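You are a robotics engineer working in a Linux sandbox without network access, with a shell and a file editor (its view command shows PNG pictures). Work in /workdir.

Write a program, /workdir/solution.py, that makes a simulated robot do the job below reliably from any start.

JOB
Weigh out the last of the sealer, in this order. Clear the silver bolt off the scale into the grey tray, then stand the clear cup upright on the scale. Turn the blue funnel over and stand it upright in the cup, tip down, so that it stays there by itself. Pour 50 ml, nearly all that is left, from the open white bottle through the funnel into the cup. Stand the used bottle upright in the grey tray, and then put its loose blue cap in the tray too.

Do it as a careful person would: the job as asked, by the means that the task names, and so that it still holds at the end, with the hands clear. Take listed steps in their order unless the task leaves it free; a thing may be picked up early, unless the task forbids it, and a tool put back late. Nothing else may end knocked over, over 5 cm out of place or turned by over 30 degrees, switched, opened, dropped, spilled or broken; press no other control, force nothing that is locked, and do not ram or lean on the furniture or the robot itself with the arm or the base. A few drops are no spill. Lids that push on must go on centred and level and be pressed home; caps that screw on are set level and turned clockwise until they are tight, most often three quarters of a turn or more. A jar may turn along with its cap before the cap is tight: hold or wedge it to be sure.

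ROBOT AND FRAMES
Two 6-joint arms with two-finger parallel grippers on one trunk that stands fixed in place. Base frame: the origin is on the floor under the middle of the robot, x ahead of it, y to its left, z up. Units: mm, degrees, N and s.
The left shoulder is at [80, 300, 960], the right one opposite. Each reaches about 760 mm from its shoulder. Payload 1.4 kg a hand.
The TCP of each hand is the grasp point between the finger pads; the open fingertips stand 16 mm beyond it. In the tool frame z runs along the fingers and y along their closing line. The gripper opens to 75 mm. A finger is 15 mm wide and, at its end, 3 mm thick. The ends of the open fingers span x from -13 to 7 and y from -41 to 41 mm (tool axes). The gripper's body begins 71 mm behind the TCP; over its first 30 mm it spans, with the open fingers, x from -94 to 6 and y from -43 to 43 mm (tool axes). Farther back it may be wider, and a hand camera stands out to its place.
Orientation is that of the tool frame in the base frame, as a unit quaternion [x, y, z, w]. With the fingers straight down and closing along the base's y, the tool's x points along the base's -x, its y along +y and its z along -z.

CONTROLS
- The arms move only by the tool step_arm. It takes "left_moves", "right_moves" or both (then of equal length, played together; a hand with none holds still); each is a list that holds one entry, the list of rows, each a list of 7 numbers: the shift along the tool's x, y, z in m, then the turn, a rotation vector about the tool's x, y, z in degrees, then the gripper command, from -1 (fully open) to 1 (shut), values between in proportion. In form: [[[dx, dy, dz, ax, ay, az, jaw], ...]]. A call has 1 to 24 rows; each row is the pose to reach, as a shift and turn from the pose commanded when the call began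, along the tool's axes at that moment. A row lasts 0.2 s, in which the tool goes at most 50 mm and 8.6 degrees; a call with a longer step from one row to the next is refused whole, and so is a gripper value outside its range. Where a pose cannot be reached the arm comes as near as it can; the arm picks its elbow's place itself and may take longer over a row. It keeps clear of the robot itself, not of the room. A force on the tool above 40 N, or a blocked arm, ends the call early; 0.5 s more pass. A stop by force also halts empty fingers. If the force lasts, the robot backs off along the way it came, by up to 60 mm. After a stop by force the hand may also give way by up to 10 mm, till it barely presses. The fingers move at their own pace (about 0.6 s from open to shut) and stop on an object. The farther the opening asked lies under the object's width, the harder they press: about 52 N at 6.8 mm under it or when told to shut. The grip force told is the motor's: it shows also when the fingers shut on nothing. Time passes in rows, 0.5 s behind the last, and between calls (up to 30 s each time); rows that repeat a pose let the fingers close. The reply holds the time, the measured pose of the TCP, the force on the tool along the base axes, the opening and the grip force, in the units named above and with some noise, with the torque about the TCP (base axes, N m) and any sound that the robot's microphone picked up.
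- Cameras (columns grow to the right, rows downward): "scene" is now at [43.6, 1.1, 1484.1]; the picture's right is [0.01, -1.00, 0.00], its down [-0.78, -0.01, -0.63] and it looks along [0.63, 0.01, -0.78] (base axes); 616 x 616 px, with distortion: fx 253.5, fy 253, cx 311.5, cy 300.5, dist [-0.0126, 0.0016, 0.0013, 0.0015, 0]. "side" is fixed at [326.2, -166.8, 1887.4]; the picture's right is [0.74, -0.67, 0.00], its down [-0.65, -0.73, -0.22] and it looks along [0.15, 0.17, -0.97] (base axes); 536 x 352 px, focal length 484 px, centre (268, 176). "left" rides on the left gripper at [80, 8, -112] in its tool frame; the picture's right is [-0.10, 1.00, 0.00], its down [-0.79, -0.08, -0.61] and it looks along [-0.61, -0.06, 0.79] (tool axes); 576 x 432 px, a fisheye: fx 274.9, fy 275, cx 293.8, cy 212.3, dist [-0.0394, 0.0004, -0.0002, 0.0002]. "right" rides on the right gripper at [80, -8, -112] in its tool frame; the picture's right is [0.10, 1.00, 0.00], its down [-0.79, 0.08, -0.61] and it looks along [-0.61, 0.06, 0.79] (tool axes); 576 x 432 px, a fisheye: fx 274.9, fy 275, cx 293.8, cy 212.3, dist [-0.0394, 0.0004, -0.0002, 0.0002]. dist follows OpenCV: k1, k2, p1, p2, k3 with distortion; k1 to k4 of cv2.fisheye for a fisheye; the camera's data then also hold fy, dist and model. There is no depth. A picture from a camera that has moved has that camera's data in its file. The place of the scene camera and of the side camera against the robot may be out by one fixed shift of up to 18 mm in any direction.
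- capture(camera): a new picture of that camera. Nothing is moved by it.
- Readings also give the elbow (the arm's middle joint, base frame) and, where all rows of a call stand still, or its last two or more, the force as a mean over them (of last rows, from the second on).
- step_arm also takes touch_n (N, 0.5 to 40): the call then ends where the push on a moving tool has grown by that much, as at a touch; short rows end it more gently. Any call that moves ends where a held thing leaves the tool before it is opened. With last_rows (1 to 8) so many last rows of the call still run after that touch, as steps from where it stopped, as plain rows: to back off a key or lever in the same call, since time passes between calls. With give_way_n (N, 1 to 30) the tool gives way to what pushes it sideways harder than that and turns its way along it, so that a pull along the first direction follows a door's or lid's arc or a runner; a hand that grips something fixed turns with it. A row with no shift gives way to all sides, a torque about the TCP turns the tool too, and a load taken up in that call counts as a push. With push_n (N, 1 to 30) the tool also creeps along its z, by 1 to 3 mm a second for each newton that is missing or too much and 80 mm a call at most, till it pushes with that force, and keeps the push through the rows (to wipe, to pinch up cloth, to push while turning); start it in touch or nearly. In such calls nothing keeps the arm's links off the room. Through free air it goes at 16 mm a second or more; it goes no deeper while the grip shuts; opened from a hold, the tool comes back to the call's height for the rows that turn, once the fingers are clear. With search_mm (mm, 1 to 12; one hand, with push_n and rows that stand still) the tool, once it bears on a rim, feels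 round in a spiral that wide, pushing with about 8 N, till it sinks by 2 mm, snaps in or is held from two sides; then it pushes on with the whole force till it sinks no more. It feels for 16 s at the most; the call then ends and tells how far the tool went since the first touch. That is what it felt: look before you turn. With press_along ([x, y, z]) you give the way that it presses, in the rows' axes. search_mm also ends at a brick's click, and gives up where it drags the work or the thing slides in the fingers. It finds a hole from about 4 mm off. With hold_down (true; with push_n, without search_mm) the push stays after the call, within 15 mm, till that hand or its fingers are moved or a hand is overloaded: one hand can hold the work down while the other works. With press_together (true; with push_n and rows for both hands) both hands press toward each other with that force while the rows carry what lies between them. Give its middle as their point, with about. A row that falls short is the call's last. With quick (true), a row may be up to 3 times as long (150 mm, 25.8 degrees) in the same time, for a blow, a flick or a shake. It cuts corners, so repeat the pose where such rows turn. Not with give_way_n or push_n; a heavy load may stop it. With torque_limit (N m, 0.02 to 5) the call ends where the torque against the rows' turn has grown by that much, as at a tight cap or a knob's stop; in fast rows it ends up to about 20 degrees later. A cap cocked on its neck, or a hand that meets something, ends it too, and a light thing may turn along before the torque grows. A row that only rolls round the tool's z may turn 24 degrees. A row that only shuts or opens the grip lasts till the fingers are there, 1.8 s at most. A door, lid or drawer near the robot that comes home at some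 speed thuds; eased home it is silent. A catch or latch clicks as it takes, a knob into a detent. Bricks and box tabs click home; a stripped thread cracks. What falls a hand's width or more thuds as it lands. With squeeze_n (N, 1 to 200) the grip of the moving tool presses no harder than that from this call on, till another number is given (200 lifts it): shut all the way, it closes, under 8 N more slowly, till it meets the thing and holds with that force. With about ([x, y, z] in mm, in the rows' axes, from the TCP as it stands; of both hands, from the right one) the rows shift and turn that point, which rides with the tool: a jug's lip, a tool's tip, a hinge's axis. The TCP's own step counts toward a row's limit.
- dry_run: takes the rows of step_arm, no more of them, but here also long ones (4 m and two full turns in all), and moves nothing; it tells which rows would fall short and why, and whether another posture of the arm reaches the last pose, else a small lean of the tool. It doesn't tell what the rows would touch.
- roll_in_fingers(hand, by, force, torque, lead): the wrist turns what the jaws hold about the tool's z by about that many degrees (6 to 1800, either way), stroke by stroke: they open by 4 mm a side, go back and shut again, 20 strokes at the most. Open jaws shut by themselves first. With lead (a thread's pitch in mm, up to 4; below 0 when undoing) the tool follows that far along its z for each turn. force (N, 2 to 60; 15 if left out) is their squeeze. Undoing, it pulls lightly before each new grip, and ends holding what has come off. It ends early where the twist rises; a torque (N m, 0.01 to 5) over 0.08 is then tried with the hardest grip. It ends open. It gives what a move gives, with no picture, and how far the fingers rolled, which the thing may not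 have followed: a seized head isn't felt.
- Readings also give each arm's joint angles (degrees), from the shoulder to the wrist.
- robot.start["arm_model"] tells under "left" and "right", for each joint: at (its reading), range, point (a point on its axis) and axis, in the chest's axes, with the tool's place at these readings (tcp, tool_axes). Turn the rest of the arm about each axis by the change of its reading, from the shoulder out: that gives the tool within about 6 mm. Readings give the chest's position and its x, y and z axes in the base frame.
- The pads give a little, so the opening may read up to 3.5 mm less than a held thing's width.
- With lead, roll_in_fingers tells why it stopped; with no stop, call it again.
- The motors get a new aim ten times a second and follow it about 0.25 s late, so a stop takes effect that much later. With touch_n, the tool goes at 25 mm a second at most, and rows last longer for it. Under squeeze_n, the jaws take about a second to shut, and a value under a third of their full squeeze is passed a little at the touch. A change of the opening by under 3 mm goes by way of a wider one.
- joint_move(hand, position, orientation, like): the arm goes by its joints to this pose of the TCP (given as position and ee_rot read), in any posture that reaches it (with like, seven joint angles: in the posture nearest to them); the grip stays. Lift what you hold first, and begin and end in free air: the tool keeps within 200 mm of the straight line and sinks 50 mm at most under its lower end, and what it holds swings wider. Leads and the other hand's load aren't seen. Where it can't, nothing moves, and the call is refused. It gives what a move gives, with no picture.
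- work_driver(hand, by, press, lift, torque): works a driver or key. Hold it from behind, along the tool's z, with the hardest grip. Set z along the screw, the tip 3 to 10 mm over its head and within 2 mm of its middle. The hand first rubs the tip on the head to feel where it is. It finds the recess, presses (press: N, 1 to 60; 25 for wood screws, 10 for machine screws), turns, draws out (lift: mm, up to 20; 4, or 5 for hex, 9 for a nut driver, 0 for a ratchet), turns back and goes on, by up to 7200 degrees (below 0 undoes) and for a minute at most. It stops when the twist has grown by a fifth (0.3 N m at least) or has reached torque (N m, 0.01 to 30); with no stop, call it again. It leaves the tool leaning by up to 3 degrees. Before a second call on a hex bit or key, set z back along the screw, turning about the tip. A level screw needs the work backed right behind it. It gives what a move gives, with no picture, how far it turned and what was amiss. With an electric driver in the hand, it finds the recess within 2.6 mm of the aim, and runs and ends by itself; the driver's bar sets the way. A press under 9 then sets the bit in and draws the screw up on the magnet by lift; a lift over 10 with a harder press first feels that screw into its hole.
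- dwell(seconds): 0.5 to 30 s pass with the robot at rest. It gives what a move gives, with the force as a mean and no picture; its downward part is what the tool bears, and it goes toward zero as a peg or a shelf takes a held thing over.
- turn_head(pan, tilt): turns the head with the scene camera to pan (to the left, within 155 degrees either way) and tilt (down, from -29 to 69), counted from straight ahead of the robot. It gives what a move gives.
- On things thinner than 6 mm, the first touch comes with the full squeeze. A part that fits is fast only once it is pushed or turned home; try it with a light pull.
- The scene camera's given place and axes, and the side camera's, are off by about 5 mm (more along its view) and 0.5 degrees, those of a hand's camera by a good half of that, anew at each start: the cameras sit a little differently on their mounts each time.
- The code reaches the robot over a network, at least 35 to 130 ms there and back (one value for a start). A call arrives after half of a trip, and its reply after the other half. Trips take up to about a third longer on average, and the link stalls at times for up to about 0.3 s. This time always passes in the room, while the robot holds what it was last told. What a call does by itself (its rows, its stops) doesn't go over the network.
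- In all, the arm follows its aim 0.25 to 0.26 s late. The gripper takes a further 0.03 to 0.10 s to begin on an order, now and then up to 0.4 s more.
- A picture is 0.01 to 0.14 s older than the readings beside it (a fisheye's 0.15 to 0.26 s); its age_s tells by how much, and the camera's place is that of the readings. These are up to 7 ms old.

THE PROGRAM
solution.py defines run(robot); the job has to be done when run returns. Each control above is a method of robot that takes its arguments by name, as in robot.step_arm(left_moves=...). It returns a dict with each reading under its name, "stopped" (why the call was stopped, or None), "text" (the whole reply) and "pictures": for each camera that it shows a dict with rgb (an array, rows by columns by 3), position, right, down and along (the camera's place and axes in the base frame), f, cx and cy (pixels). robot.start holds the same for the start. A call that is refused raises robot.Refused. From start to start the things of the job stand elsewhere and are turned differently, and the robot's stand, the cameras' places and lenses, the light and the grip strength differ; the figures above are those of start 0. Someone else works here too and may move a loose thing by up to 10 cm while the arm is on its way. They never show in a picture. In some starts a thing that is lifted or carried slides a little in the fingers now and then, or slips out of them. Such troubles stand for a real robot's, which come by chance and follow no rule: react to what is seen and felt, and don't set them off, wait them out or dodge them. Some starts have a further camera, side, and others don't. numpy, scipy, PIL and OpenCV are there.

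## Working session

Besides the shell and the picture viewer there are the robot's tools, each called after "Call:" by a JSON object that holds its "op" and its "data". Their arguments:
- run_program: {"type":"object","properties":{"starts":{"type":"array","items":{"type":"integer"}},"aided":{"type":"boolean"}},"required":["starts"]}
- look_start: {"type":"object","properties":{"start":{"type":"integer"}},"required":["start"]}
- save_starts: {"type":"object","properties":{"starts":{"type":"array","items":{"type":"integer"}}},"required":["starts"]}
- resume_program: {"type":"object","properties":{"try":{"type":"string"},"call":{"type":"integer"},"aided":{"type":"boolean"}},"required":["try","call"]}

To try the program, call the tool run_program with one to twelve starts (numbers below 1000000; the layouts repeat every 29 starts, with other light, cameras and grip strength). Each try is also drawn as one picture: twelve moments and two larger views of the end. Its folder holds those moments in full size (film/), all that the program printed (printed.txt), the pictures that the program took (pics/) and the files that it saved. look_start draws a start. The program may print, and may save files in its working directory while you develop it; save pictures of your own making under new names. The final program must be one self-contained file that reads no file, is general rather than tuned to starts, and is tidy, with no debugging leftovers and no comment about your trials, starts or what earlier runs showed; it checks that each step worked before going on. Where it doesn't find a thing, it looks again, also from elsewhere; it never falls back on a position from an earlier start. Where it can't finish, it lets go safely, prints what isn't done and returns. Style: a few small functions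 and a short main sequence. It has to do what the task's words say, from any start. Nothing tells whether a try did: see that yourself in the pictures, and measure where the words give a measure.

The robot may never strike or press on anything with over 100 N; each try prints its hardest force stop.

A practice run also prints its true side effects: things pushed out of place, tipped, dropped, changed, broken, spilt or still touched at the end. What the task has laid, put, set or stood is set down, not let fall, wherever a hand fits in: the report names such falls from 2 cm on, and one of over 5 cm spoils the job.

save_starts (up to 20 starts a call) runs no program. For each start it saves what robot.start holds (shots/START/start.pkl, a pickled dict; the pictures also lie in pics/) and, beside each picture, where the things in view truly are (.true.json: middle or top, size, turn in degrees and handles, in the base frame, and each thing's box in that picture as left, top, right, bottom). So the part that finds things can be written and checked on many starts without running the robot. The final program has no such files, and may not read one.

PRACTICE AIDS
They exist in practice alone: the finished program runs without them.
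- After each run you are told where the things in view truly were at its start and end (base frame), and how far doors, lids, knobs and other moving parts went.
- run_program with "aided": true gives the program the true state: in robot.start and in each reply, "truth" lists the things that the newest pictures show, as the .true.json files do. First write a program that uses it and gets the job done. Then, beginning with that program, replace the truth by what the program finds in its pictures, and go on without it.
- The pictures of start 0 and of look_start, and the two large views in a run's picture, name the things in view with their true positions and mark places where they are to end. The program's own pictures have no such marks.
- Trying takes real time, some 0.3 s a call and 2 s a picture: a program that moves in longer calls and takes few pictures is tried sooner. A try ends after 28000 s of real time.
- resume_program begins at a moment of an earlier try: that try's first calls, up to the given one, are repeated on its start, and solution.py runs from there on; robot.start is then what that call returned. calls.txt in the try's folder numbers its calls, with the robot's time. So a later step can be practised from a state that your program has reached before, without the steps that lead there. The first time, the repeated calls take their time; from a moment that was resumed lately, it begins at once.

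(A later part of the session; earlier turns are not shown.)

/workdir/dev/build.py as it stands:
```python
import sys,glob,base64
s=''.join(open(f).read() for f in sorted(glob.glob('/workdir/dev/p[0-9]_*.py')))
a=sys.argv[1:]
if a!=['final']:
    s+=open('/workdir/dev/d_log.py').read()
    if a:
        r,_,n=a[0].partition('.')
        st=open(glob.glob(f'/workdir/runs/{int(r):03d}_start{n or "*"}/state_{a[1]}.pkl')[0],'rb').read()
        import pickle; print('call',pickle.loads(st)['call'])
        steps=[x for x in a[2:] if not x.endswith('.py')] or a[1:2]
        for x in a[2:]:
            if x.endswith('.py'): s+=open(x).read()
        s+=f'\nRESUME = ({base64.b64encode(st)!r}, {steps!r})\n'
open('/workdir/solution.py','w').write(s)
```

```bash
cd /workdir; ls; ls dev; wc -l dev/p*.py dev/d_*.py dev/build.py; ls runs* 2>/dev/null | head -40
```

```text
dev
pics
runs
shots
solution.py
start0
Ts4.pkl
a.png
b1.py
b2.py
boltviews.pkl
build.py
c1.py
c2.py
c3.py
c4.py
d_log.py
ds
dsl.py
e1.py
e2.py
e3.pkl
e3.py
geo.py
k1.py
k2.py
kin.py
m2.py
masks.pkl
mkds.py
mock.py
o1
o2
old1
old2
ov.py
p1_geometry.py
p2_things.py
p3_vision.py
p4_arm.py
p5_look.py
p6_task.py
patches.pkl
q.py
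r1.py
r2.py
r3.py
r4.py
r5.py
r6.py
r7.py
r8.py
rect6.pkl
rp.py
s1.py
t1.py
t2.py
t3.py
tr.py
v0.py
view.py
views.pkl
views6.pkl
views7.pkl
w1.py
x1.py
x_collect.py
x_pour.py
x_spill.py
xbase.py
  127 dev/p1_geometry.py
  146 dev/p2_things.py
  256 dev/p3_vision.py
  190 dev/p4_arm.py
  166 dev/p5_look.py
  382 dev/p6_task.py
   99 dev/d_log.py
   14 dev/build.py
 1380 total
003_start0
004_start0
005_start3
006_start3
007_start3
008_start3
009_start1
009_start2
009_start7
010_start33
010_start34
010_start35
010_start37
010_start38
010_start39
010_start40
010_start41
010_start42
010_start43
010_start44
010_start45
```

```bash
cd /workdir/dev; cat p1_geometry.py p2_things.py
```

```text
"""Weigh out 50 ml of sealer: clear the scale, set up cup and funnel, pour, tidy up.

Things are found by fitting their outlines to the edges in the pictures. Poses are 4 x 4 matrices; units are mm and
degrees.
"""
from collections import namedtuple
from contextlib import suppress
from functools import lru_cache
from itertools import product

import cv2
import numpy as np
from scipy.linalg import block_diag
from scipy.spatial import cKDTree
from scipy.spatial.transform import Rotation

BENCH = 800.0
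UP = np.array([0.0, 0.0, 1.0])


class Trouble(Exception):
    """A step could not be done."""


# ---------------------------------------------------------------- poses and arm geometry

def turn(axis, degrees):
    c, s = np.cos(np.radians(degrees)), np.sin(np.radians(degrees))
    return np.array({"x": [[1, 0, 0], [0, c, -s], [0, s, c]], "y": [[c, 0, s], [0, 1, 0], [-s, 0, c]],
                     "z": [[c, -s, 0], [s, c, 0], [0, 0, 1]]}[axis])


def pose(place=(0, 0, 0), axes=np.eye(3)):
    T = np.eye(4)
    T[:3, :3], T[:3, 3] = axes, place
    return T


def inv(T):
    return pose(-T[:3, 3] @ T[:3, :3], T[:3, :3].T)


def put(T, points):
    return np.asarray(points, float) @ T[:3, :3].T + T[:3, 3]


def moved(T, shift, spin=(0, 0, 0)):
    """T shifted, and turned about its own origin, along the base axes."""
    return pose(T[:3, 3] + shift, Rotation.from_rotvec(spin, degrees=True).as_matrix() @ T[:3, :3])


def between(A, B):
    """The shift and the spin that move A to B."""
    return B[:3, 3] - A[:3, 3], Rotation.from_matrix(B[:3, :3] @ A[:3, :3].T).as_rotvec(degrees=True)


def spread(mm, degrees):
    """Covariance of a pose that is uncertain by so much along and about the base axes."""
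    return np.diag(np.r_[np.ones(3) * mm, np.ones(3) * degrees].clip(1e-3) ** 2)


def square(reach, step):
    """Level shifts on a grid."""
    return np.array(list(product(*[np.arange(-reach, reach + .1, step)] * 2, [0])))


def size(v):
    return np.linalg.norm(v, axis=-1)


def bearing(v):
    return np.degrees(np.arctan2(v[1], v[0]))


def tilt(T):
    return np.degrees(np.arccos(np.clip(T[2, 2], -1, 1)))


def aim(heading, pitch, roll=0.0):
    """Tool axes with the fingers toward heading and pitch degrees below level."""
    return turn("z", heading) @ turn("y", 90 + pitch) @ turn("z", roll)


UPPER_ARM, FOREARM, ELBOW_BEND, WRIST = 264.0, 252.3, 13.76, 74.0
WRIST_TO_TCP = np.array([44.0, 0.0, 166.5])
LIMITS = np.array([[-140, -88, 24, -88, -88, -118], [140, 118, 175, 88, 88, 118]])


def forward(q):
    """Tool pose, wrist and elbow of an arm at joint angles q, from its shoulder."""
    swing = turn("z", q[0])
    elbow = swing @ ([20, 0, 0] + UPPER_ARM * turn("y", q[1]) @ UP)
    wrist = elbow + FOREARM * swing @ turn("y", q[1] + q[2] - ELBOW_BEND) @ UP
    link = swing @ turn("y", q[1] + q[2] + q[3])
    axes = link @ turn("x", q[4]) @ turn("z", q[5])
    return pose(wrist + WRIST * link @ UP + axes @ WRIST_TO_TCP, axes), wrist, elbow


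def inverse(T):
    """Joint angles for tool pose T; the elbow comes out stretched where T is too far off."""
    w = put(T, -WRIST_TO_TCP)
    M = turn("z", -bearing(w)) @ T[:3, :3]
    pitch = (np.arctan2(M[0, 2], M[2, 2]) + 1) % (2 * np.pi) - 1
    out, up = size(w[:2]) - 20 - WRIST * np.sin(pitch), w[2] - WRIST * np.cos(pitch)
    bend = np.arccos(np.clip((out ** 2 + up ** 2 - UPPER_ARM ** 2 - FOREARM ** 2) / (2 * UPPER_ARM * FOREARM), -1, 1))
    lean = np.arctan2(out, up) - np.arctan2(FOREARM * np.sin(bend), UPPER_ARM + FOREARM * np.cos(bend))
    q = np.degrees([0, lean, bend, pitch - lean - bend, -np.arcsin(M[1, 2].clip(-1, 1)), np.arctan2(M[1, 0], M[1, 1])])
    return q + [bearing(w), 0, ELBOW_BEND, -ELBOW_BEND, 0, 0]


def loft(*sections):
    """Points on a solid that runs through rectangles (z, x from, x to, y from, y to)."""
    cuts = np.vstack([np.linspace(a, b, int(abs(a[0] - b[0]) / 17) + 2) for a, b in zip(sections, sections[1:])])
    return np.array([(x, y, z) for z, x0, x1, y0, y1 in cuts for x in np.linspace(x0, x1, int((x1 - x0) / 25) + 2)
                     for y in np.linspace(y0, y1, int((y1 - y0) / 25) + 2)])


FINGER = loft((15, -10, 7, 0, 3), (-15, -32, 7, 0, 6), (-50, -62, 7, 2, 24), (-68, -78, 7, 2, 24))
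HAND_BODY = [loft((-66, -94, 7, -45, 45), (-101, -94, 7, -45, 45)), loft((-101, -76, -12, -32, 32), (-200, -76, -12, -32, 32)),
             loft((-112, -12, 70, -12, 12), (-128, -12, 70, -12, 12)), loft((-104, 70, 100, -18, 18), (-134, 70, 100, -18, 18))]


def hand_parts(gap):
    """Two fingers, gripper body, wrist, camera stalk and camera, as points in the tool frame."""
    finger = FINGER + [0, gap / 2, 0]
    return [finger, finger * [1, -1, 1]] + HAND_BODY


# ---------------------------------------------------------------- shapes of the things

# Kinds of edge: weights of the steps in brightness and in blueness toward the inside; 1 if either sign will do.
BLUE, NOT_BLUE, DARK, FAINT, ANY = (-.03, .15, 0), (.03, -.15, 0), (-.3, 0, 0), (-.8, 0, 0), (.4, 0, 1)


def edge(corners, kind, step=4.0):
    """Rows of point, direction and kind along a line through corners that has the inside on its left."""
    corners = np.asarray(corners, float)
    run = np.r_[0, np.cumsum(size(np.diff(corners, axis=0)))]
    at = np.linspace(0, run[-1], int(run[-1] / step) + 2)
    at = (at[1:] + at[:-1]) / 2
    here, ahead = (np.array([np.interp(s, run, c) for c in corners.T]).T for s in (at, at + .01))
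    return np.c_[here, (ahead - here) * 100, np.tile(kind, (len(at), 1))]


def ring(radius, height, kind, middle=(0, 0)):
    a = np.linspace(0, 2 * np.pi, 73)
    return edge(np.c_[middle[0] + radius * np.cos(a), middle[1] + radius * np.sin(a), height + 0 * a], kind)


def frame(width, length, radius, height, kind, middle=(0, 0)):
    corners = [(middle[0] + sx * (width / 2 - radius) + radius * np.cos(a),
                middle[1] + sy * (length / 2 - radius) + radius * np.sin(a), height)
               for k, (sx, sy) in enumerate([(1, 1), (-1, 1), (-1, -1), (1, -1)])
               for a in np.radians(90 * k + np.linspace(0, 90, 7))]
    return edge(corners + corners[:1], kind, 7.0)


def facing(rows, eye):
    """How far eye lies on the outer side of each piece of a level edge."""
    return np.cross(eye - rows[:, :3], rows[:, 3:6])[:, 2]


class Thing:
    """A thing at pose T, with its origin under its middle and its z upward when it stands."""

    def __init__(self, name, height, marks):
        self.name, self.height, self.marks = name, height, list(marks)
        self.T, self.lost = None, True

    def outline(self, eye, T):
        """The edges that it would show at T to a camera at eye."""
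        rows = np.vstack(self.marks + self.silhouette(put(inv(T), eye)))
        return np.c_[put(T, rows[:, :3]), rows[:, 3:6] @ T[:3, :3].T, rows[:, 6:]]

    def distance(self, points):
        """How far points lie outside it."""
        p = put(inv(self.T), points)
        beside, beyond = self.beside(p), np.maximum(-p[..., 2], p[..., 2] - self.height)
        return np.hypot(beside.clip(0), beyond.clip(0)) + np.maximum(beside, beyond).clip(None, 0)


class Box(Thing):
    def __init__(self, name, extent, marks=(), hollow=False):
        super().__init__(name, extent[2], marks)
        self.half, self.hollow = np.array(extent[:2]) / 2, hollow

    def beside(self, p):
        d = (abs(p[..., :2]) - self.half).max(-1)
        return abs(d + 2) - 2 if self.hollow else d

    def silhouette(self, eye):
        if not self.hollow:
            return []
        foot, rim, brim = (frame(*(2 * self.half - inset), 8, z, kind)
                           for inset, z, kind in ((1, 0, DARK), (0, self.height, DARK), (2, self.height, ANY)))
        return [foot[facing(foot, eye) > 0], rim[facing(rim, eye) < 0], brim[facing(brim, eye) > 60]]


class Round(Thing):
    """A solid of revolution with a profile of (radius, height); bands are rings seen on its near side only."""

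    def __init__(self, name, profile, kind, marks=(), bands=()):
        super().__init__(name, profile[-1][1], marks)
        self.profile = np.array([(0, 0), *profile, (0, self.height)], float)
        self.kind, self.bands = kind, bands
        self.rings = [ring(r, h, kind) for r, h in profile]
        self.skin = np.vstack([ring(self.radius(h), h, kind)[::3, :3] for h in np.linspace(0, self.height, 9)])

    def radius(self, height):
        return np.interp(height, self.profile[1:-1, 1], self.profile[1:-1, 0])

    def beside(self, p):
        return size(p[..., :2]) - self.radius(p[..., 2])

    def silhouette(self, eye):
        rows = [b[facing(b, eye) > .2 * size(eye[:2])] for b in self.bands]
        (r, h), (dr, dh) = self.profile[:-1].T, np.diff(self.profile, axis=0).T
        level = dh * r + dr * (eye[2] - h)
        for i, rim in enumerate(self.rings):
            toward = rim[:, :2] @ eye[:2] / r[i + 1]
            below, above = dh[i] * toward > level[i], dh[i + 1] * toward > level[i + 1]
            if dr[i] * dh[i + 1] > dh[i] * dr[i + 1]:
                rows += [rim[above & ~below], rim[below & ~above] * np.repeat([1, -1, 1], 3)]
            if abs(level[i]) < dh[i] * size(eye[:2]):
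                for sign in (1, -1):
                    a = np.arctan2(eye[1], eye[0]) + sign * np.arccos(level[i] / (dh[i] * size(eye[:2])))
                    rows.append(edge([(s * np.cos(a), s * np.sin(a), z) for s, z in self.profile[i:i + 2][::sign]], self.kind))
        return rows


DISPLAY = (0, -85.6)
TAB = [(58, -10.5, 1), (72, -10.5, 1), (77, -5.5, 1), (77, 5.5, 1), (72, 10.5, 1), (58, 10.5, 1)]
scale = Box("scale", (170, 220, 18), [frame(169, 219, 20, 18, ANY), frame(60, 23.5, 1, 18, ANY, DISPLAY),
                                      ring(9, 20, DARK, (55, -86))])
tray = Box("tray", (200, 150, 45), hollow=True)
bolt = Round("bolt", [(9.3, 0), (9.3, 7), (5, 7.1), (5, 58)], FAINT)
cup = Round("cup", [(25.5, 0), (33.8, 70)], FAINT)
cap = Round("cap", [(16.7, 0), (16.7, 16)], BLUE)
funnel = Round("funnel", [(57.3, 0), (57.3, 6.2), (8.2, 71), (5.2, 125)], BLUE, [edge(TAB, (*BLUE[:2], 1), 3.0)])
bottle = Round("bottle", [(30, 0), (33, 4), (33, 116), (14.5, 149), (14.5, 168)], ANY, [ring(12.3, 168, DARK)],
               [ring(33, 83.3, BLUE), ring(33, 95, NOT_BLUE), ring(16.5, 147.5, BLUE), ring(15, 152, NOT_BLUE)])

THINGS = [scale, tray, funnel, bottle, cap, cup, bolt]
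# Space to keep out of, for the machines along the back of the bench, with its place from the scale.
MACHINES = {Box("spindle", (400, 1600, 140)): (365, 0, 0), Box("clamp", (400, 40, 135)): (295, -347, 0),
            Box("mould", (400, 600, 260)): (390, -420, 0)}
FINGER_EDGE = np.array([(8, 54.7, -41.6), (8, 43.5, -14.6), (8, 38.8, 12.8), (8, 37.5, 12.8), (-6.5, 37.5, 14.6),
                        (-30, 38, -14.6), (-50.5, 39.3, -39.6)])
open_fingers = Box("fingers", (0, 0, 0), [edge(FINGER_EDGE, DARK, 2), edge(FINGER_EDGE[::-1] * [1, -1, 1], DARK, 2)])


def known():
    return [thing for thing in THINGS if thing.T is not None]


def middle(thing):
    return put(thing.T, UP * thing.height / 2)


def on_top(box, place, margin=0):
    return (abs(put(inv(box.T), place)[:2]) < box.half - margin).all()


def floor_at(place):
    """Height of what a thing at place would rest on."""
    return BENCH + max([0] + [z for box, z in ((scale, 18), (tray, 2.5)) if box.T is not None and on_top(box, place)])



def resting(thing, place, yaw):
    """Pose of a thing at rest at place: the bolt lies, the others stand."""
    T = pose((*place[:2], BENCH if thing in (scale, tray) else floor_at((*place[:2], BENCH))), turn("z", yaw))
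    return T @ pose((-29, 0, 8.5), turn("y", 90)) if thing is bolt else T
```

```bash
cd /workdir/dev; cat p3_vision.py
```

```text
# ---------------------------------------------------------------- fitting outlines to pictures

class View:
    """A picture, with its camera at pose T (x right, y down, z ahead)."""

    def __init__(self, picture):
        self.lens, self.rgb = picture, picture["rgb"].astype(np.float32)
        axes = Rotation.from_matrix(np.array([picture["right"], picture["down"], picture["along"]]).T)
        self.T = pose(picture["position"], axes.as_matrix())
        red, green, blue = np.moveaxis(self.rgb * 200 / np.percentile(self.rgb[::4, ::4], 85, axis=(0, 1)).clip(1), 2, 0)
        self.tones = np.dstack([(red + green + blue) / 3, blue - red]).astype(np.float32)
        self.sharp, self.soft = (np.dstack(np.gradient(cv2.GaussianBlur(self.tones, (0, 0), s), axis=(1, 0))) * k
                                 for s, k in ((.9, 1), (1.8, 1.6)))
        v, u = np.indices(self.rgb.shape[:2])
        self.open = np.pad(np.hypot(u - picture["cx"], v - picture["cy"])[3:-3, 3:-3] < 289, 3).astype(np.uint8)
        self.glare = cv2.erode((self.rgb.min(2) > 245).astype(np.uint8), np.ones((5, 5)))

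    def pixels(self, points, T=None):
        c = self.lens
        x, y, z = np.moveaxis(put(inv(self.T if T is None else T), points), -1, 0)
        if c["model"] == "fisheye":
            r = np.hypot(x, y) + 1e-9
            angle = np.arctan2(r, z)
            k = angle * np.polyval([*c["dist"][::-1], 1], np.minimum(angle ** 2, 3)) / r
            x, y = x * k, y * k
        else:
            k1, k2, p1, p2, _ = c["dist"]
            x, y = (x / z.clip(1)).clip(-3, 3), (y / z.clip(1)).clip(-3, 3)
            r = x * x + y * y
            k = 1 + k1 * r + k2 * r * r + 2 * p1 * y + 2 * p2 * x
            x, y = x * k + p2 * r, y * k + p1 * r
        return np.stack([c["cx"] + c["f"] * x, c["cy"] + c["fy"] * y], -1) - .5

    def cover(self, image, points):
        """Blank the part of an image that a convex solid covers."""
        if (put(inv(self.T), points)[:, 2] > -30).all():
            hull = cv2.convexHull(self.pixels(points).round().astype(np.int32))
            cv2.fillConvexPoly(image, hull, 0)
            cv2.polylines(image, [hull], True, 0, 5)

    def trace(self, rows):
        """Pixels of outline rows and their normals toward the inside."""
        uv = self.pixels(rows[:, :3])
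        du, dv = (self.pixels(rows[:, :3] + rows[:, 3:6]) - uv).T
        return uv, np.c_[dv, -du] / (np.hypot(du, dv)[:, None] + 1e-9)

    def edges(self, slopes, uv, normals, rows):
        """At pixels uv (any number for each row): the step across the outline, and how well it fits (-1 to 1)."""
        g = sample(slopes, uv)
        gu, gv = g[..., 0] * rows[:, 6] + g[..., 1] * rows[:, 7], g[..., 2] * rows[:, 6] + g[..., 3] * rows[:, 7]
        across, along = gu * normals[:, 0] + gv * normals[:, 1], gu * normals[:, 1] - gv * normals[:, 0]
        across = np.where(rows[:, 8] > 0, abs(across), across)
        return across, (across.clip(0) ** 2 - along ** 2 * (.5 + rows[:, 8] / 2)) / (gu ** 2 + gv ** 2 + 1) * sample(self.open, uv)


def sample(image, uv):
    return cv2.remap(image, uv.astype(np.float32), None, cv2.INTER_LINEAR)


def in_sight(view, thing):
    """The rows of a thing's outline that are in the picture and hidden by nothing, and their share of all."""
    rows = thing.outline(view.T[:3, 3], thing.T)
    uv = view.pixels(rows[None, :, :3])
    seen = (sample(view.open, uv) > sample(view.glare, uv) * (thing is cup))[0]
    back = view.T[:3, 3] - rows[:, :3]
    far = size(back)
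    for other in set(known()) - {bolt} - ({thing} & {tray, cup}):
        nearest = ((middle(other) - rows[:, :3]) * back).sum(1) / far
        along = (nearest + np.linspace(-100, 100, 67 if other is tray else 23)[:, None]).clip(8, far)
        seen &= other.distance(rows[:, :3] + (along / far)[..., None] * back).min(0) > (-3 if other is thing else 0)
    return rows[seen], seen.mean()


def nearest_edges(view, rows, reach):
    """For each row: its pixel, its normal, how far along that the likeliest edge lies, and that edge's weight."""
    uv, normals = view.trace(rows)
    s = np.arange(-np.ceil(2.5 * reach), np.ceil(2.5 * reach) + .1, .5)
    step, fit = view.edges(view.sharp, uv + s[:, None, None] * normals, normals, rows)
    peaks = (step[1:-1] > step[:-2]) & (step[1:-1] >= step[2:])
    weight = peaks * fit[1:-1].clip(0) * np.exp(-.5 * (s[1:-1, None] / reach) ** 2)
    k, i = (weight * step[1:-1].clip(0) ** .2).argmax(0), np.arange(len(rows))
    a, b, c = step[(k - 1).clip(0), i], step[k + 1, i], step[(k + 3).clip(0, len(s) - 1), i]
    return uv, normals, s[k + 1] + .5 * np.clip((a - c) / np.minimum(a - 2 * b + c, -1e-6), -1, 1), weight[k, i]


def adjust(views, things, free, reaches=(4, 3, 2, 2, 1.5, 1, 1), expected=()):
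    """Move the views and things in free, each with its covariance, till the outlines lie on edges.

    Returns the covariance that each is left with.
    """
    expected = {**{x: x.T for x in free}, **dict(expected)}
    stiff = block_diag(*map(np.linalg.inv, free.values()))
    for reach in reaches:
        A, b = stiff.copy(), stiff @ np.concatenate([np.r_[between(x.T, expected[x])] for x in free])
        for view, thing in product(views, things):
            rows, _ = in_sight(view, thing)
            if not len(rows):
                continue
            uv, normals, off, weight = nearest_edges(view, rows, reach)
            push = np.stack([((view.pixels(rows[:, :3] + .1 * e) - uv) * normals).sum(1) * 10 for e in np.eye(3)], 1)
            J = np.hstack([((x is thing) - (x is view)) * np.c_[push, np.radians(np.cross(rows[:, :3] - x.T[:3, 3], push))]
                           for x in free])
            weight *= size(np.diff(uv, axis=0, append=uv[:1])).clip(0, 4) / (16 * reach ** 2)
            A += J.T * weight @ J
            b += J.T * weight @ off
        for x, change in zip(free, np.linalg.solve(A, b).reshape(-1, 2, 3)):
            x.T = moved(x.T, *change)
    return {x: np.linalg.inv(A)[6 * k:6 * k + 6, 6 * k:6 * k + 6] for k, x in enumerate(free)}


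def align(view, things, doubt):
    """Find the pose of a camera, known up to the covariance doubt, by trying many and closing in on the best."""
    rows = np.vstack([in_sight(view, thing)[0] for thing in things])
    if len(rows) < 30:
        return
    worth, rows, guess = len(rows) / 4, rows[::len(rows) // 150 + 1], view.T
    uv, normals = view.trace(rows)
    root, chance = np.linalg.cholesky(doubt).T, np.random.default_rng(0)
    flow = np.array([view.pixels(rows[:, :3], moved(guess, *change.reshape(2, 3) / 4)) - uv for change in root]) * 4
    kept = np.zeros((100, 6))
    for scatter, each in ((1.4, int(np.clip(flow.var() * 5, 20, 300))), (.4, 40), (.15, 20), (.06, 10)):
        tried = (kept + scatter * chance.normal(size=(each, 100, 6))).reshape(-1, 6)
        fit = view.edges(view.soft, uv + np.tensordot(tried, flow, 1), normals, rows)[1].mean(1)
        kept = tried[np.argsort((tried ** 2).sum(1) / 2 - worth * fit)[:100]]
    view.T = moved(guess, *(kept[0] @ root).reshape(2, 3))
    adjust([view], things, {view: doubt}, (4, 3, 2, 1.5), {view: guess})


def support(views, thing):
    """How well pictures bear out the visible outline of a thing (0 to 1), and how much of it they show in all."""
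    fit = shown = 1e-9
    for view in views:
        rows, share = in_sight(view, thing)
        if share:
            fit, shown = fit + share * nearest_edges(view, rows, 1.3)[3].mean(), shown + share
    return fit / shown, shown


def scan(view, thing, poses, shifts):
    """The likeliest few poses of a thing among poses with shifts."""
    found = []
    for T in poses:
        rows = thing.outline(view.T[:3, 3], T)
        rows = rows[::len(rows) // 60 + 1]
        fit = view.edges(view.soft, view.pixels(rows[:, :3] + shifts[:, None]), view.trace(rows)[1], rows)[1].mean(1)
        found.append((fit.max(), moved(T, shifts[fit.argmax()])))
    return [T for _, T in sorted(found, key=lambda x: -x[0])[:5]]


SLIDING = spread((10, 10, 0), (0, 0, 15))


def best_fit(views, thing, poses, doubt=SLIDING):
    """Fit a thing from each of poses, leave it at the best, and tell how well that is borne out."""
    tried = []
    for thing.T in poses:
        adjust(views, [thing], {thing: doubt}, (4, 3, 2, 1.5, 1))
        fit, shown = support(views, thing)
        tried.append((fit * min(shown / .5, 1), thing.T))
    fit, thing.T = max(tried, key=lambda x: x[0])
    return fit


# ---------------------------------------------------------------- the bolt, too shiny to have a clear outline

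def detail(view):
    """A map of the picture: up to 1 where it has fine detail, down to -1 where it is calm, 0 at the other things."""
    tone = 200 * np.log(view.tones[..., 0] + 60)
    fine = cv2.GaussianBlur(abs(cv2.GaussianBlur(tone, (0, 0), .7) - cv2.GaussianBlur(tone, (0, 0), 1.8)), (0, 0), 1.3)
    grain = 3 * np.percentile(fine[view.open > 0], 35) + .6
    image = ((fine ** 2 - grain ** 2) / (fine ** 2 + grain ** 2) * view.open).astype(np.float32)
    for thing in set(known()) - {bolt}:
        if isinstance(thing, Round):
            solids = [np.vstack([thing.skin] + [rows[:, :3] for rows in thing.marks])]
        else:
            foot, top = (frame(*2 * thing.half, 14, z, ANY) for z in (0, thing.height))
            rows = np.vstack([top, foot[facing(foot, put(inv(thing.T), view.T[:3, 3])) > 0]])
            solids = [[row[:3] - 4 * row[3:6], row[:3] + 4 * row[3:6]] for row in rows] + [m[:, :3] for m in thing.marks[1:]]
        for solid in solids:
            view.cover(image, put(thing.T, solid))
    return image


def bolt_probes(view, T):
    """Points on the outline of the bolt at T, and around it and its mirror image: nine along each side and each end."""
    ray, axis = view.T[:3, 3] - put(T, UP * 29), T[:3, 2]
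    pixel, ray = size(ray) / view.lens["f"], ray / size(ray)
    side = np.cross(ray, axis) / size(np.cross(ray, axis))
    rim = [(z * axis, way, radius) for way in (side, -side) for z, radius in zip(np.linspace(3, 56, 9), [8.5, 7] + [5] * 7)]
    rim += [(z * axis + w * radius * side, sign * np.cross(side, ray), radius * abs(ray @ axis) * np.sqrt(1 - w * w))
            for z, sign, radius in ((58, 1, 5), (0, -1, 8.5)) for w in np.linspace(-.8, .8, 9)]
    return T[:3, 3] + [point + (radius + beyond * pixel) * way + UP * sunk * min(way[2], 0)
                       for beyond, sunk in ((-.5, 0), (6, 12)) for point, way, radius in rim]


def fit_bolt(views, places):
    """Leave the bolt at its likeliest pose near any of places, and tell how clearly the best picture shows it."""
    images, was = [detail(view) for view in views], bolt.T

    def likeliest(place, yaw, shifts):
        T, fits = resting(bolt, place, yaw), []
        for view, image in zip(views, images):
            on, around = sample(image, view.pixels(bolt_probes(view, T) + shifts[:, None])).reshape(-1, 2, 4, 9).mean(3).swapaxes(0, 1)
            fits.append((on - around) @ (.12, .12, .08, .08) + .1 * (on - around).min(1))
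        middles = put(T, UP * 29) + shifts
        total = np.dot([250 / size(view.T[:3, 3] - T[:3, 3]) for view in views], fits)
        total += 0 if was is None else .1 * (size(middles - put(was, UP * 29)) < 15)
        total -= np.any([box.distance(middles) < 0 for box in MACHINES], 0)
        return total.max(), middles[total.argmax()], yaw, np.max(fits, 0)[total.argmax()]

    rough = sorted((likeliest(place, yaw, square(24, 4)) for place in places for yaw in range(0, 180, 15)), key=lambda x: -x[0])
    _, place, yaw, fit = max((likeliest(place, yaw + end + by, square(6, 1)) for _, place, yaw, _ in rough[:3]
                              for end in (0, 180) for by in range(-9, 10, 3)), key=lambda x: x[0])
    bolt.T = resting(bolt, place, yaw)
    return fit


# ---------------------------------------------------------------- reading the scale

# The digits and the g of the scale's display, each as one stroke through points xy of a 10 by 10 grid.
SIGNS = ["40 11 13 05 28 39 59 88 96 93 81 50 30", "10 90 50 59 49 17", "17 18 49 59 88 87 85 22 00 90",
         "17 18 39 69 98 74 45 84 92 81 60 40 11 02", "70 89 79 03 02 92", "99 29 05 35 75 94 91 50 30 11 01",
         "88 69 49 28 17 03 21 40 60 81 93 94 65 35 13", "09 99 54 30",
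         "45 16 18 39 69 88 96 55 24 02 11 40 60 91 93 84 55", "11 30 50 81 94 96 88 69 39 28 06 15 24 64 85",
         "11 20 70 91 93 99 59 29 18 06 14 33 63 95"]


def strokes(image):
    """An image with its shading and glare evened out."""
    fine = image - cv2.GaussianBlur(image, (0, 0), 6)
    return fine / np.sqrt(cv2.GaussianBlur(fine ** 2, (0, 0), 18) + .02 * fine.var() + 1e-9)


@lru_cache(None)
def display_image(grams, blur):
    """What the display shows for a weight, at 3 pixels to the mm."""
    digits = [(int(digit), 12.1 * k, 0) for k, digit in enumerate(str(grams))]
    image = np.zeros((252, 648), np.float32)
    for sign, x, y in digits + [(10, 12.1 * len(digits) + 6.4, -4.2)]:
        stroke = np.array([list(point) for point in SIGNS[sign].split()], float) * (.94, 1.49) + (x, y)
        stroke = (stroke - (6.05 * len(digits) + 7.4, 4.6)) * (.93 if grams > 99 else 1)
        cv2.polylines(image, [(stroke * (12, -12) + (324, 126)).round().astype(np.int32)], False, -1, 28)
    return strokes(cv2.GaussianBlur(cv2.resize(image, None, None, .25, .25, cv2.INTER_AREA), (0, 0), blur))


def read_display(view, weights):
    """Which of weights the scale shows in a picture, or None where that is not legible."""
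    y, x = np.mgrid[14:-14:-1 / 3, -31:31:1 / 3]
    uv = view.pixels(put(scale.T, np.dstack([x, y, 0 * x]) + (*DISPLAY, scale.height)))
    patch = strokes(cv2.remap(view.tones[..., 0], uv.astype(np.float32), None, cv2.INTER_CUBIC))
    fits = sorted((max(cv2.matchTemplate(patch, display_image(grams, blur), cv2.TM_CCOEFF_NORMED).max()
                       for blur in (2.2, 3.2, 4.5)), grams) for grams in weights)
    print("read", fits[-1][1], round(float(fits[-1][0]), 3), fits[-2][1], round(float(fits[-2][0]), 3), sample(view.open, uv)[12:-12, 25:-25].mean())
    clear = sample(view.open, uv)[12:-12, 25:-25].all() and fits[-1][0] > max(.72, fits[-2][0] + .006)
    return fits[-1][1] if clear else None
```

```bash
cd /workdir/dev; cat p4_arm.py p5_look.py
```

```text
# ---------------------------------------------------------------- an arm

class Arm:
    """Poses given to it are true ones. They differ from its readings by a bias, which its camera keeps track of:
    the offsets of the six joints, then the shift and the spin of the shoulder."""

    def __init__(self, robot, side):
        self.robot, self.side, self.other = robot, side, None
        self.base = np.add(robot.start["chest position"], [*robot.start["arm_model"][side]["point"][0][:2], 0])
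        self.held, self.grip, self.width, self.opening = None, None, 0.0, 75.0
        self.bias, self.shoulder = np.zeros(12), pose(self.base)
        self.doubt = np.diag([1, 1, 1.5, 3, 3, 3, 14, 14, 8, .5, .5, .1]) ** 2
        self.note(robot.start)
        self.told, self.trim, self.seen_at = self.reading, np.zeros(6), self.q
        self.mount = inv(self.reading) @ View(robot.start["pictures"][side]).T

    def posed(self, q, bias):
        return moved(pose(self.base), bias[6:9], bias[9:]) @ forward(q + bias[:6])[0]

    def joints(self, T):
        return inverse(inv(self.shoulder) @ T) - self.bias[:6]

    @property
    def target(self):
        return self.posed(inverse(pose(-self.base) @ self.told) - self.trim, self.bias)

    def note(self, reply):
        self.reading = pose(reply[self.side + "_position"], Rotation.from_quat(reply[self.side + "_ee_rot"]).as_matrix())
        self.q, self.gap = inverse(pose(-self.base) @ self.reading), reply[self.side + "_finger_gap"]
        self.update()

    def update(self):
        self.T = self.posed(self.q, self.bias)
        self.cloud = cKDTree(np.vstack(self.parts(self.T, self.gap)))
        if self.held:
            self.held.T = self.T @ inv(self.grip)

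    def sway(self):
        """How the pose of the camera changes with each part of the bias."""
        return np.array([np.r_[between(self.T @ self.mount, self.posed(self.q, self.bias + e) @ self.mount)] for e in np.eye(12) / 10]).T * 10

    def learn(self, view, left_over):
        """Correct the bias by the pose that was found for the camera, with the covariance left_over."""
        for _ in range(3):
            H = self.sway()
            gain = self.doubt @ H.T @ np.linalg.inv(H @ self.doubt @ H.T)
            self.bias = self.bias + gain @ np.r_[between(self.T @ self.mount, view.T)]
            self.shoulder = moved(pose(self.base), self.bias[6:9], self.bias[9:])
            self.update()
        self.doubt = self.doubt - gain @ (H @ self.doubt @ H.T - left_over) @ gain.T

    def heading(self, place):
        return bearing(place - self.base)

    def slack(self, T):
        """Degrees that the joints have to spare at T."""
        q = self.joints(T)
        return min((q - LIMITS[0]).min(), (LIMITS[1] - q).min())

    def parts(self, T, gap):
        """The hand's parts, the wrist and the forearm at T, each as points."""
        wrist, elbow = put(self.shoulder, forward(self.joints(T) + self.bias[:6])[1:])
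        ball = np.vstack([np.eye(3), -np.eye(3)]) * 44
        links = [np.vstack([p + ball for p in np.linspace(wrist, end, n)]) for end, n in ((put(T, -WRIST_TO_TCP), 2), (elbow, 6))]
        return [put(T, part) for part in hand_parts(gap)] + links

    def room(self, T, gap, load=None, ignore=(), landing=False):
        """Least distance from the arm at T, with its load (thing, grip), to anything else."""
        parts = self.parts(T, gap)
        low = np.vstack(parts[:2] + ([put(T @ inv(load[1]), load[0].skin)] if load else []))
        points = np.vstack([low] + parts[2:])
        leeway = 20 * landing * (np.arange(len(points)) < len(low))
        room = min((points[:, 2] - BENCH + leeway).min(), 60)
        for thing in {*known(), *MACHINES} - {*ignore, load and load[0]}:
            room = min(room, (thing.distance(points) + leeway * (thing is scale)).min())
        if self.other not in ignore:
            room = min(room, self.other.cloud.query(points, distance_upper_bound=110)[0].min() - 50)
        return room

    def play(self, poses, **options):
        """Go through poses, one a row."""
        for first in range(0, len(poses), 24):
            commands = [pose(self.base) @ forward((self.joints(T) + self.trim).clip(*LIMITS))[0] for T in poses[first:first + 24]]
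            steps = [between(np.eye(4), inv(self.told) @ T) for T in commands]
            rows = [np.r_[shift / 1000, spin, 1 - self.opening / 37.5].tolist() for shift, spin in steps]
            reply = self.robot.step_arm(**{self.side + "_moves": [rows]}, **options)
            self.note(reply)
            self.told = commands[-1]
            short = (size(between(self.reading, self.told)) > (12, 4)).any()
            if reply["stopped"] or "out of reach" in reply["text"]:
                self.told, self.trim = self.reading, np.zeros(6)
                if reply["stopped"] or short:
                    raise Trouble(f"the {self.side} arm stopped: {reply['stopped'] or 'out of reach'}")
            self.check_grip()

    def check_grip(self):
        if self.held and self.gap < .5 * self.width:
            thing, self.held = self.held, None
            thing.T, thing.lost = resting(thing, middle(thing), 0), True
            raise Trouble(f"the {thing.name} slipped out of the {self.side} hand")

    def follow(self, poses, speed):
        """Go along closely spaced poses at up to speed mm a row, easing in and out."""
        steps = [between(a, b) for a, b in zip(poses, poses[1:])]
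        run = np.cumsum([0] + [max(size(shift) / speed, size(spin) / min(7.5, speed / 3), 1e-6) for shift, spin in steps])
        pace = np.minimum(np.arange(1, run[-1] + 3) / 3, 1)
        pace = np.cumsum(np.minimum(pace, pace[::-1]))
        at = np.interp(pace / pace[-1] * run[-1], run, np.arange(len(run))).clip(0, len(steps) - 1e-6)
        self.play([moved(poses[int(k)], *(k % 1) * np.array(steps[int(k)])) for k in at])

    def glide(self, T, speed=15):
        self.follow([self.target, T], speed)

    def settle(self, T, within=1.5):
        """Go to T and take up the sag and friction of the joints."""
        self.glide(T)
        for _ in range(4):
            if size(between(self.T, T)[0]) < within:
                return
            self.trim = (self.trim + .8 * (self.joints(T) - self.q)).clip(-2.5, 2.5)
            self.play([T])

    def route(self, T, ignore):
        """The lowest clear way to T, straight in the joints between a rise and a descent."""
        load, ends = self.held and (self.held, self.grip), [self.target, T]
        ways, rooms = [], [self.room(E, self.gap, load, ignore) for E in ends]
        for level in np.arange(0, 320, 30) + min(E[2, 3] for E in ends):
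            raised = [moved(E, UP * max(0, level - E[2, 3])) for E in ends]
            qs = [self.joints(E).clip(*LIMITS) for E in (ends[0], *raised, T)]
            way = [self.posed(q, self.bias) for a, b in zip(qs, qs[1:])
                   for q in np.linspace(a, b, int(abs(a - b).max() / 2.5) + 2)[1:]]
            wanted = [min(25, *(room - 3 + size(between(W, E)[0]) / 5 for E, room in zip(ends, rooms))) for W in way]
            tight = min(self.room(W, self.gap, load, ignore) - room for W, room in zip(way, wanted))
            ways.append((tight, [ends[0], *way]))
            if tight >= 0:
                break
        tight, way = max(ways, key=lambda x: x[0])
        if tight < -15:
            raise Trouble(f"no clear way for the {self.side} arm")
        return way

    def travel(self, T, ignore=()):
        way = self.route(T, ignore)
        self.trim = np.zeros(6)
        self.follow(way, 25 if self.held else 35)

    def open(self, opening):
        self.held, self.opening = None, opening
        self.play([self.target])

    def draw_back(self):
        """Lift the hand clear; an empty one first opens and backs off."""
        if not self.held:
            self.open(min(max(self.opening, self.gap + 25), 75))
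        if self.T[2, 3] < 1050:
            T = moved(self.T if self.held else backed(self.T, 45), UP * 25)
            self.glide(T, 10)

    def close_on(self, thing, widths, squeeze):
        """Grip a thing, which has to leave an opening within widths."""
        self.opening = 0.0
        self.play([self.target], squeeze_n=squeeze)
        self.note(self.robot.dwell(seconds=.5))
        if not widths[0] <= self.gap <= widths[1]:
            raise Trouble(f"the {self.side} hand missed the {thing.name}")
        self.held, self.grip, self.width = thing, inv(thing.T) @ self.T, self.gap

    def view(self):
        """A picture from its camera. The bias has grown less certain with the way that the joints have gone."""
        self.note(self.robot.dwell(seconds=.5))
        self.check_grip()
        view = View(self.robot.capture(camera=self.side)["pictures"][self.side])
        way, self.seen_at = min(.15 + abs(self.q - self.seen_at).max() / 60, 1), self.q
        self.doubt = self.doubt + np.diag(np.repeat([.2, .5, 2, 0], 3) * way) ** 2
        view.T, view.doubt = self.T @ self.mount, self.sway() @ self.doubt @ self.sway().T
        return view

    def calibrate(self, view):
        """Find how the camera sits on the hand, from the open fingers in its picture."""
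        open_fingers.T = self.T
        adjust([view], [open_fingers], {view: spread(2, .3)}, (5, 4, 3, 2, 1.5, 1.5))
        self.mount = inv(self.T) @ view.T

    def unveil(self, view):
        """Leave the two arms out of this hand's picture."""
        for part in self.parts(self.T, self.gap)[:4] + self.other.parts(self.other.T, self.other.gap):
            view.cover(view.open, part)
        return view


# ---------------------------------------------------------------- keeping track of the things

SURE = {scale: .55, tray: .48, funnel: .45, bottle: .42, cap: .55, cup: .5, bolt: .36}
WHOLE_BENCH = list(product(range(300, 800, 100), range(-500, 500, 100)))
# Where an empty hand waits and looks on from: ahead, to its own side, height, and its turn toward the middle.
LOOKOUTS = [(340, 330, 1090, 30), (420, 210, 1100, 20), (330, 400, 1060, 55)]


def seated(toward, lean, yaw):
    """Pose of the funnel standing on its tip in the cup. From a lean of 8 degrees on, its cone rests on the rim."""
    tip = cup.T[:3, 3] + UP - turn("z", toward)[:, 0] * max(lean - 8, 0) * 1.6
    return pose(tip, turn("z", toward) @ turn("y", lean) @ turn("z", yaw - toward) @ turn("x", 180)) @ pose(-UP * funnel.height)


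def whereabouts(thing):
    """Places to look for a thing: around where it last was, else on the scale for the bolt and all over for the rest."""
    if thing.T is None:
        return put(scale.T, square(40, 80)) if thing is bolt else WHOLE_BENCH
    return middle(thing) + square(100, 100)


def locate(thing, views, places):
    """Leave a thing at its likeliest pose at rest near any of places, and tell how well that is borne out."""
    if thing is bolt:
        return fit_bolt(views, [place[:2] + shift[:2] for place in np.array(places) for shift in square(25, 50)])
    if thing is funnel and thing.T is not None and tilt(thing.T) > 150 and on_top(scale, middle(thing)):
        poses = [seated(toward, lean, bearing(thing.T[:3, 0])) for toward in range(0, 360, 20) for lean in (8, 13, 18)]
        fit = best_fit(views, thing, [T for view in views for T in scan(view, thing, poses, square(3, 3))[:2]], spread((5, 5, 1), 4))
        if fit > SURE[thing]:
            return fit
    yaws = {scale: range(-138, -40, 8), tray: np.arange(0, 180, 7.5), funnel: range(0, 360, 20)}
    poses = [resting(thing, place, yaw) for place in places for yaw in yaws.get(thing, [0])]
    found = [T for view in views[:1 if len(places) > 30 else 3] for T in scan(view, thing, poses, square(49, 7) if thing in yaws else square(48, 4))]
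    return best_fit(views, thing, [resting(thing, T[:3, 3], bearing(T[:3, 0])) for T in found])


def search(thing, views, places):
    """Look for a thing near any of places; it stays as it was unless it is clearly seen. Tell whether it is."""
    was = thing.T
    fit = locate(thing, views, places)
    if fit < SURE[thing]:
        thing.T = was
        return False
    thing.lost = False
    return True


def in_doubt(thing, views):
    """Whether pictures show the place of a thing without bearing it out well."""
    fit, shown = support(views, thing)
    return shown > .3 and fit < SURE[thing]


class Bench:
    """The robot with its two arms and its cameras."""

    def __init__(self, robot):
        self.robot, self.left, self.right = robot, Arm(robot, "left"), Arm(robot, "right")
        self.left.other, self.right.other = self.right, self.left
        self.arms, self.head = (self.left, self.right), None
        self.tare, self.poured = None, 0

    def rest_pose(self, arm, lookout=LOOKOUTS[0]):
        (x, y, z, inward), side = lookout, np.sign(arm.base[1])
        return pose((x, y * side, z), aim(-inward * side, 58))

    def park(self, lookout=LOOKOUTS[0]):
        for arm in self.arms:
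            if not arm.held and size(between(arm.T, self.rest_pose(arm, lookout))[0]) > 45:
                arm.travel(self.rest_pose(arm, lookout))

    def holder(self, thing):
        return next((arm for arm in self.arms if arm.held is thing), None)

    def landmarks(self):
        return [thing for thing in known() if not (thing.lost or thing is bolt or self.holder(thing))]

    def overview(self):
        view = View(self.robot.capture(camera="scene")["pictures"]["scene"])
        view.T = view.T if self.head is None else self.head
        for arm in self.arms:
            for part in arm.parts(arm.T, arm.gap):
                view.cover(view.open, part)
        return view

    def wake(self):
        """Raise the hands, find everything, and bring the three cameras into agreement."""
        for arm in self.arms:
            rest = self.rest_pose(arm)
            arm.follow([arm.T, moved(arm.T, UP * 45, (0, -4, 0)), pose((*arm.T[:2, 3], 1060), aim(0, 65)), rest], 35)
        for pan, nod in ((0, 55), (20, 45), (-20, 62)):
            self.robot.turn_head(pan=pan, tilt=nod)
            top = self.overview()
            if search(scale, [top], WHOLE_BENCH):
                break
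        else:
            raise Trouble("the scale was not found")
        for thing in (funnel, bottle, tray, cap, cup):
            search(thing, [top], WHOLE_BENCH)
        things, hands = self.landmarks(), [arm.view() for arm in self.arms]
        adjust([top], things, {top: spread(15, .6), **dict.fromkeys(things, 25 * SLIDING)}, (2, 1.5, 1, 1))
        for arm, view in zip(self.arms, hands):
            arm.calibrate(view)
            align(arm.unveil(view), things, view.doubt)
        doubts = adjust([top, *hands], things, {**dict.fromkeys([top, *hands], spread(8, 1)), **dict.fromkeys(things, SLIDING),
                                                scale: spread(0, 0)})
        self.head = top.T
        for arm, view in zip(self.arms, hands):
            arm.learn(view, doubts[view])
        for box, offset in MACHINES.items():
            box.T = pose(scale.T[:3, 3] + offset)
        for thing in (tray, bolt):
            search(thing, [top, *hands], whereabouts(thing))

    def survey(self):
        """Take the empty hands out of the way and look for what is not where it was, from more places if need be."""
        loose = [thing for thing in THINGS if not self.holder(thing)]
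        for lookout in LOOKOUTS:
            self.park(lookout)
            views = [self.overview()]
            unsure = [thing for thing in loose if thing.lost or thing is not bolt and in_doubt(thing, views)]
            views += [self.look(arm) for arm in self.arms if unsure]
            for thing in unsure:
                if not search(thing, views, whereabouts(thing)) and thing.lost:
                    search(thing, views, WHOLE_BENCH)
            if not any(thing.lost for thing in loose):
                return
        raise Trouble("not found: " + ", ".join(thing.name for thing in loose if thing.lost))

    def look(self, arm, *watched):
        """Correct the pose of a hand, of what is held and of the things it sees; the watched ones have to be there."""
        view = arm.unveil(arm.view())
        guess = view.T
        align(view, self.landmarks(), view.doubt)
        for thing in watched:
            self.keep_in_sight(thing, view)
        sound = [thing for thing in self.landmarks() if support([view], thing)[0] > .7 * SURE[thing]]
        free = {view: view.doubt, **{thing: SLIDING / (8 if thing in watched else 150) for thing in sound}}
        arm.learn(view, adjust([view], sound, free, (2.5, 2, 1.5, 1, 1), {view: guess})[view])
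        for holder in self.arms:
            if holder.held:
                self.check_load(holder, view)
        return view

    def keep_in_sight(self, thing, view):
        """Follow a thing that someone may have moved."""
        if thing is bolt:
            thing.lost = not search(thing, [view], whereabouts(thing))
        elif in_doubt(thing, [view]):
            views = [self.overview(), view]
            thing.lost = not search(thing, views, whereabouts(thing)) and support(views, thing)[0] < .7 * SURE[thing]
        if thing.lost:
            raise Trouble(f"the {thing.name} is out of sight")

    def check_load(self, arm, view):
        """See how a thing sits in the fingers, where it may have slid."""
        thing, fits = arm.held, []
        for doubt, reaches, cost in ((spread(3, 1.5), (3, 2, 1.5, 1), 0), (spread(25, 25), (12, 9, 6, 4, 3, 2, 1.5, 1), .06)):
            thing.T = arm.T @ inv(arm.grip)
            if thing in (funnel, bottle, cup) and size(between(view.T, thing.T)[0]) < 300:
                adjust([view], [thing], {thing: doubt}, reaches)
            fits.append((support([view], thing)[0] - cost, thing.T))
        thing.T = max(fits, key=lambda x: x[0])[1]
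        arm.grip = inv(thing.T) @ arm.T
```

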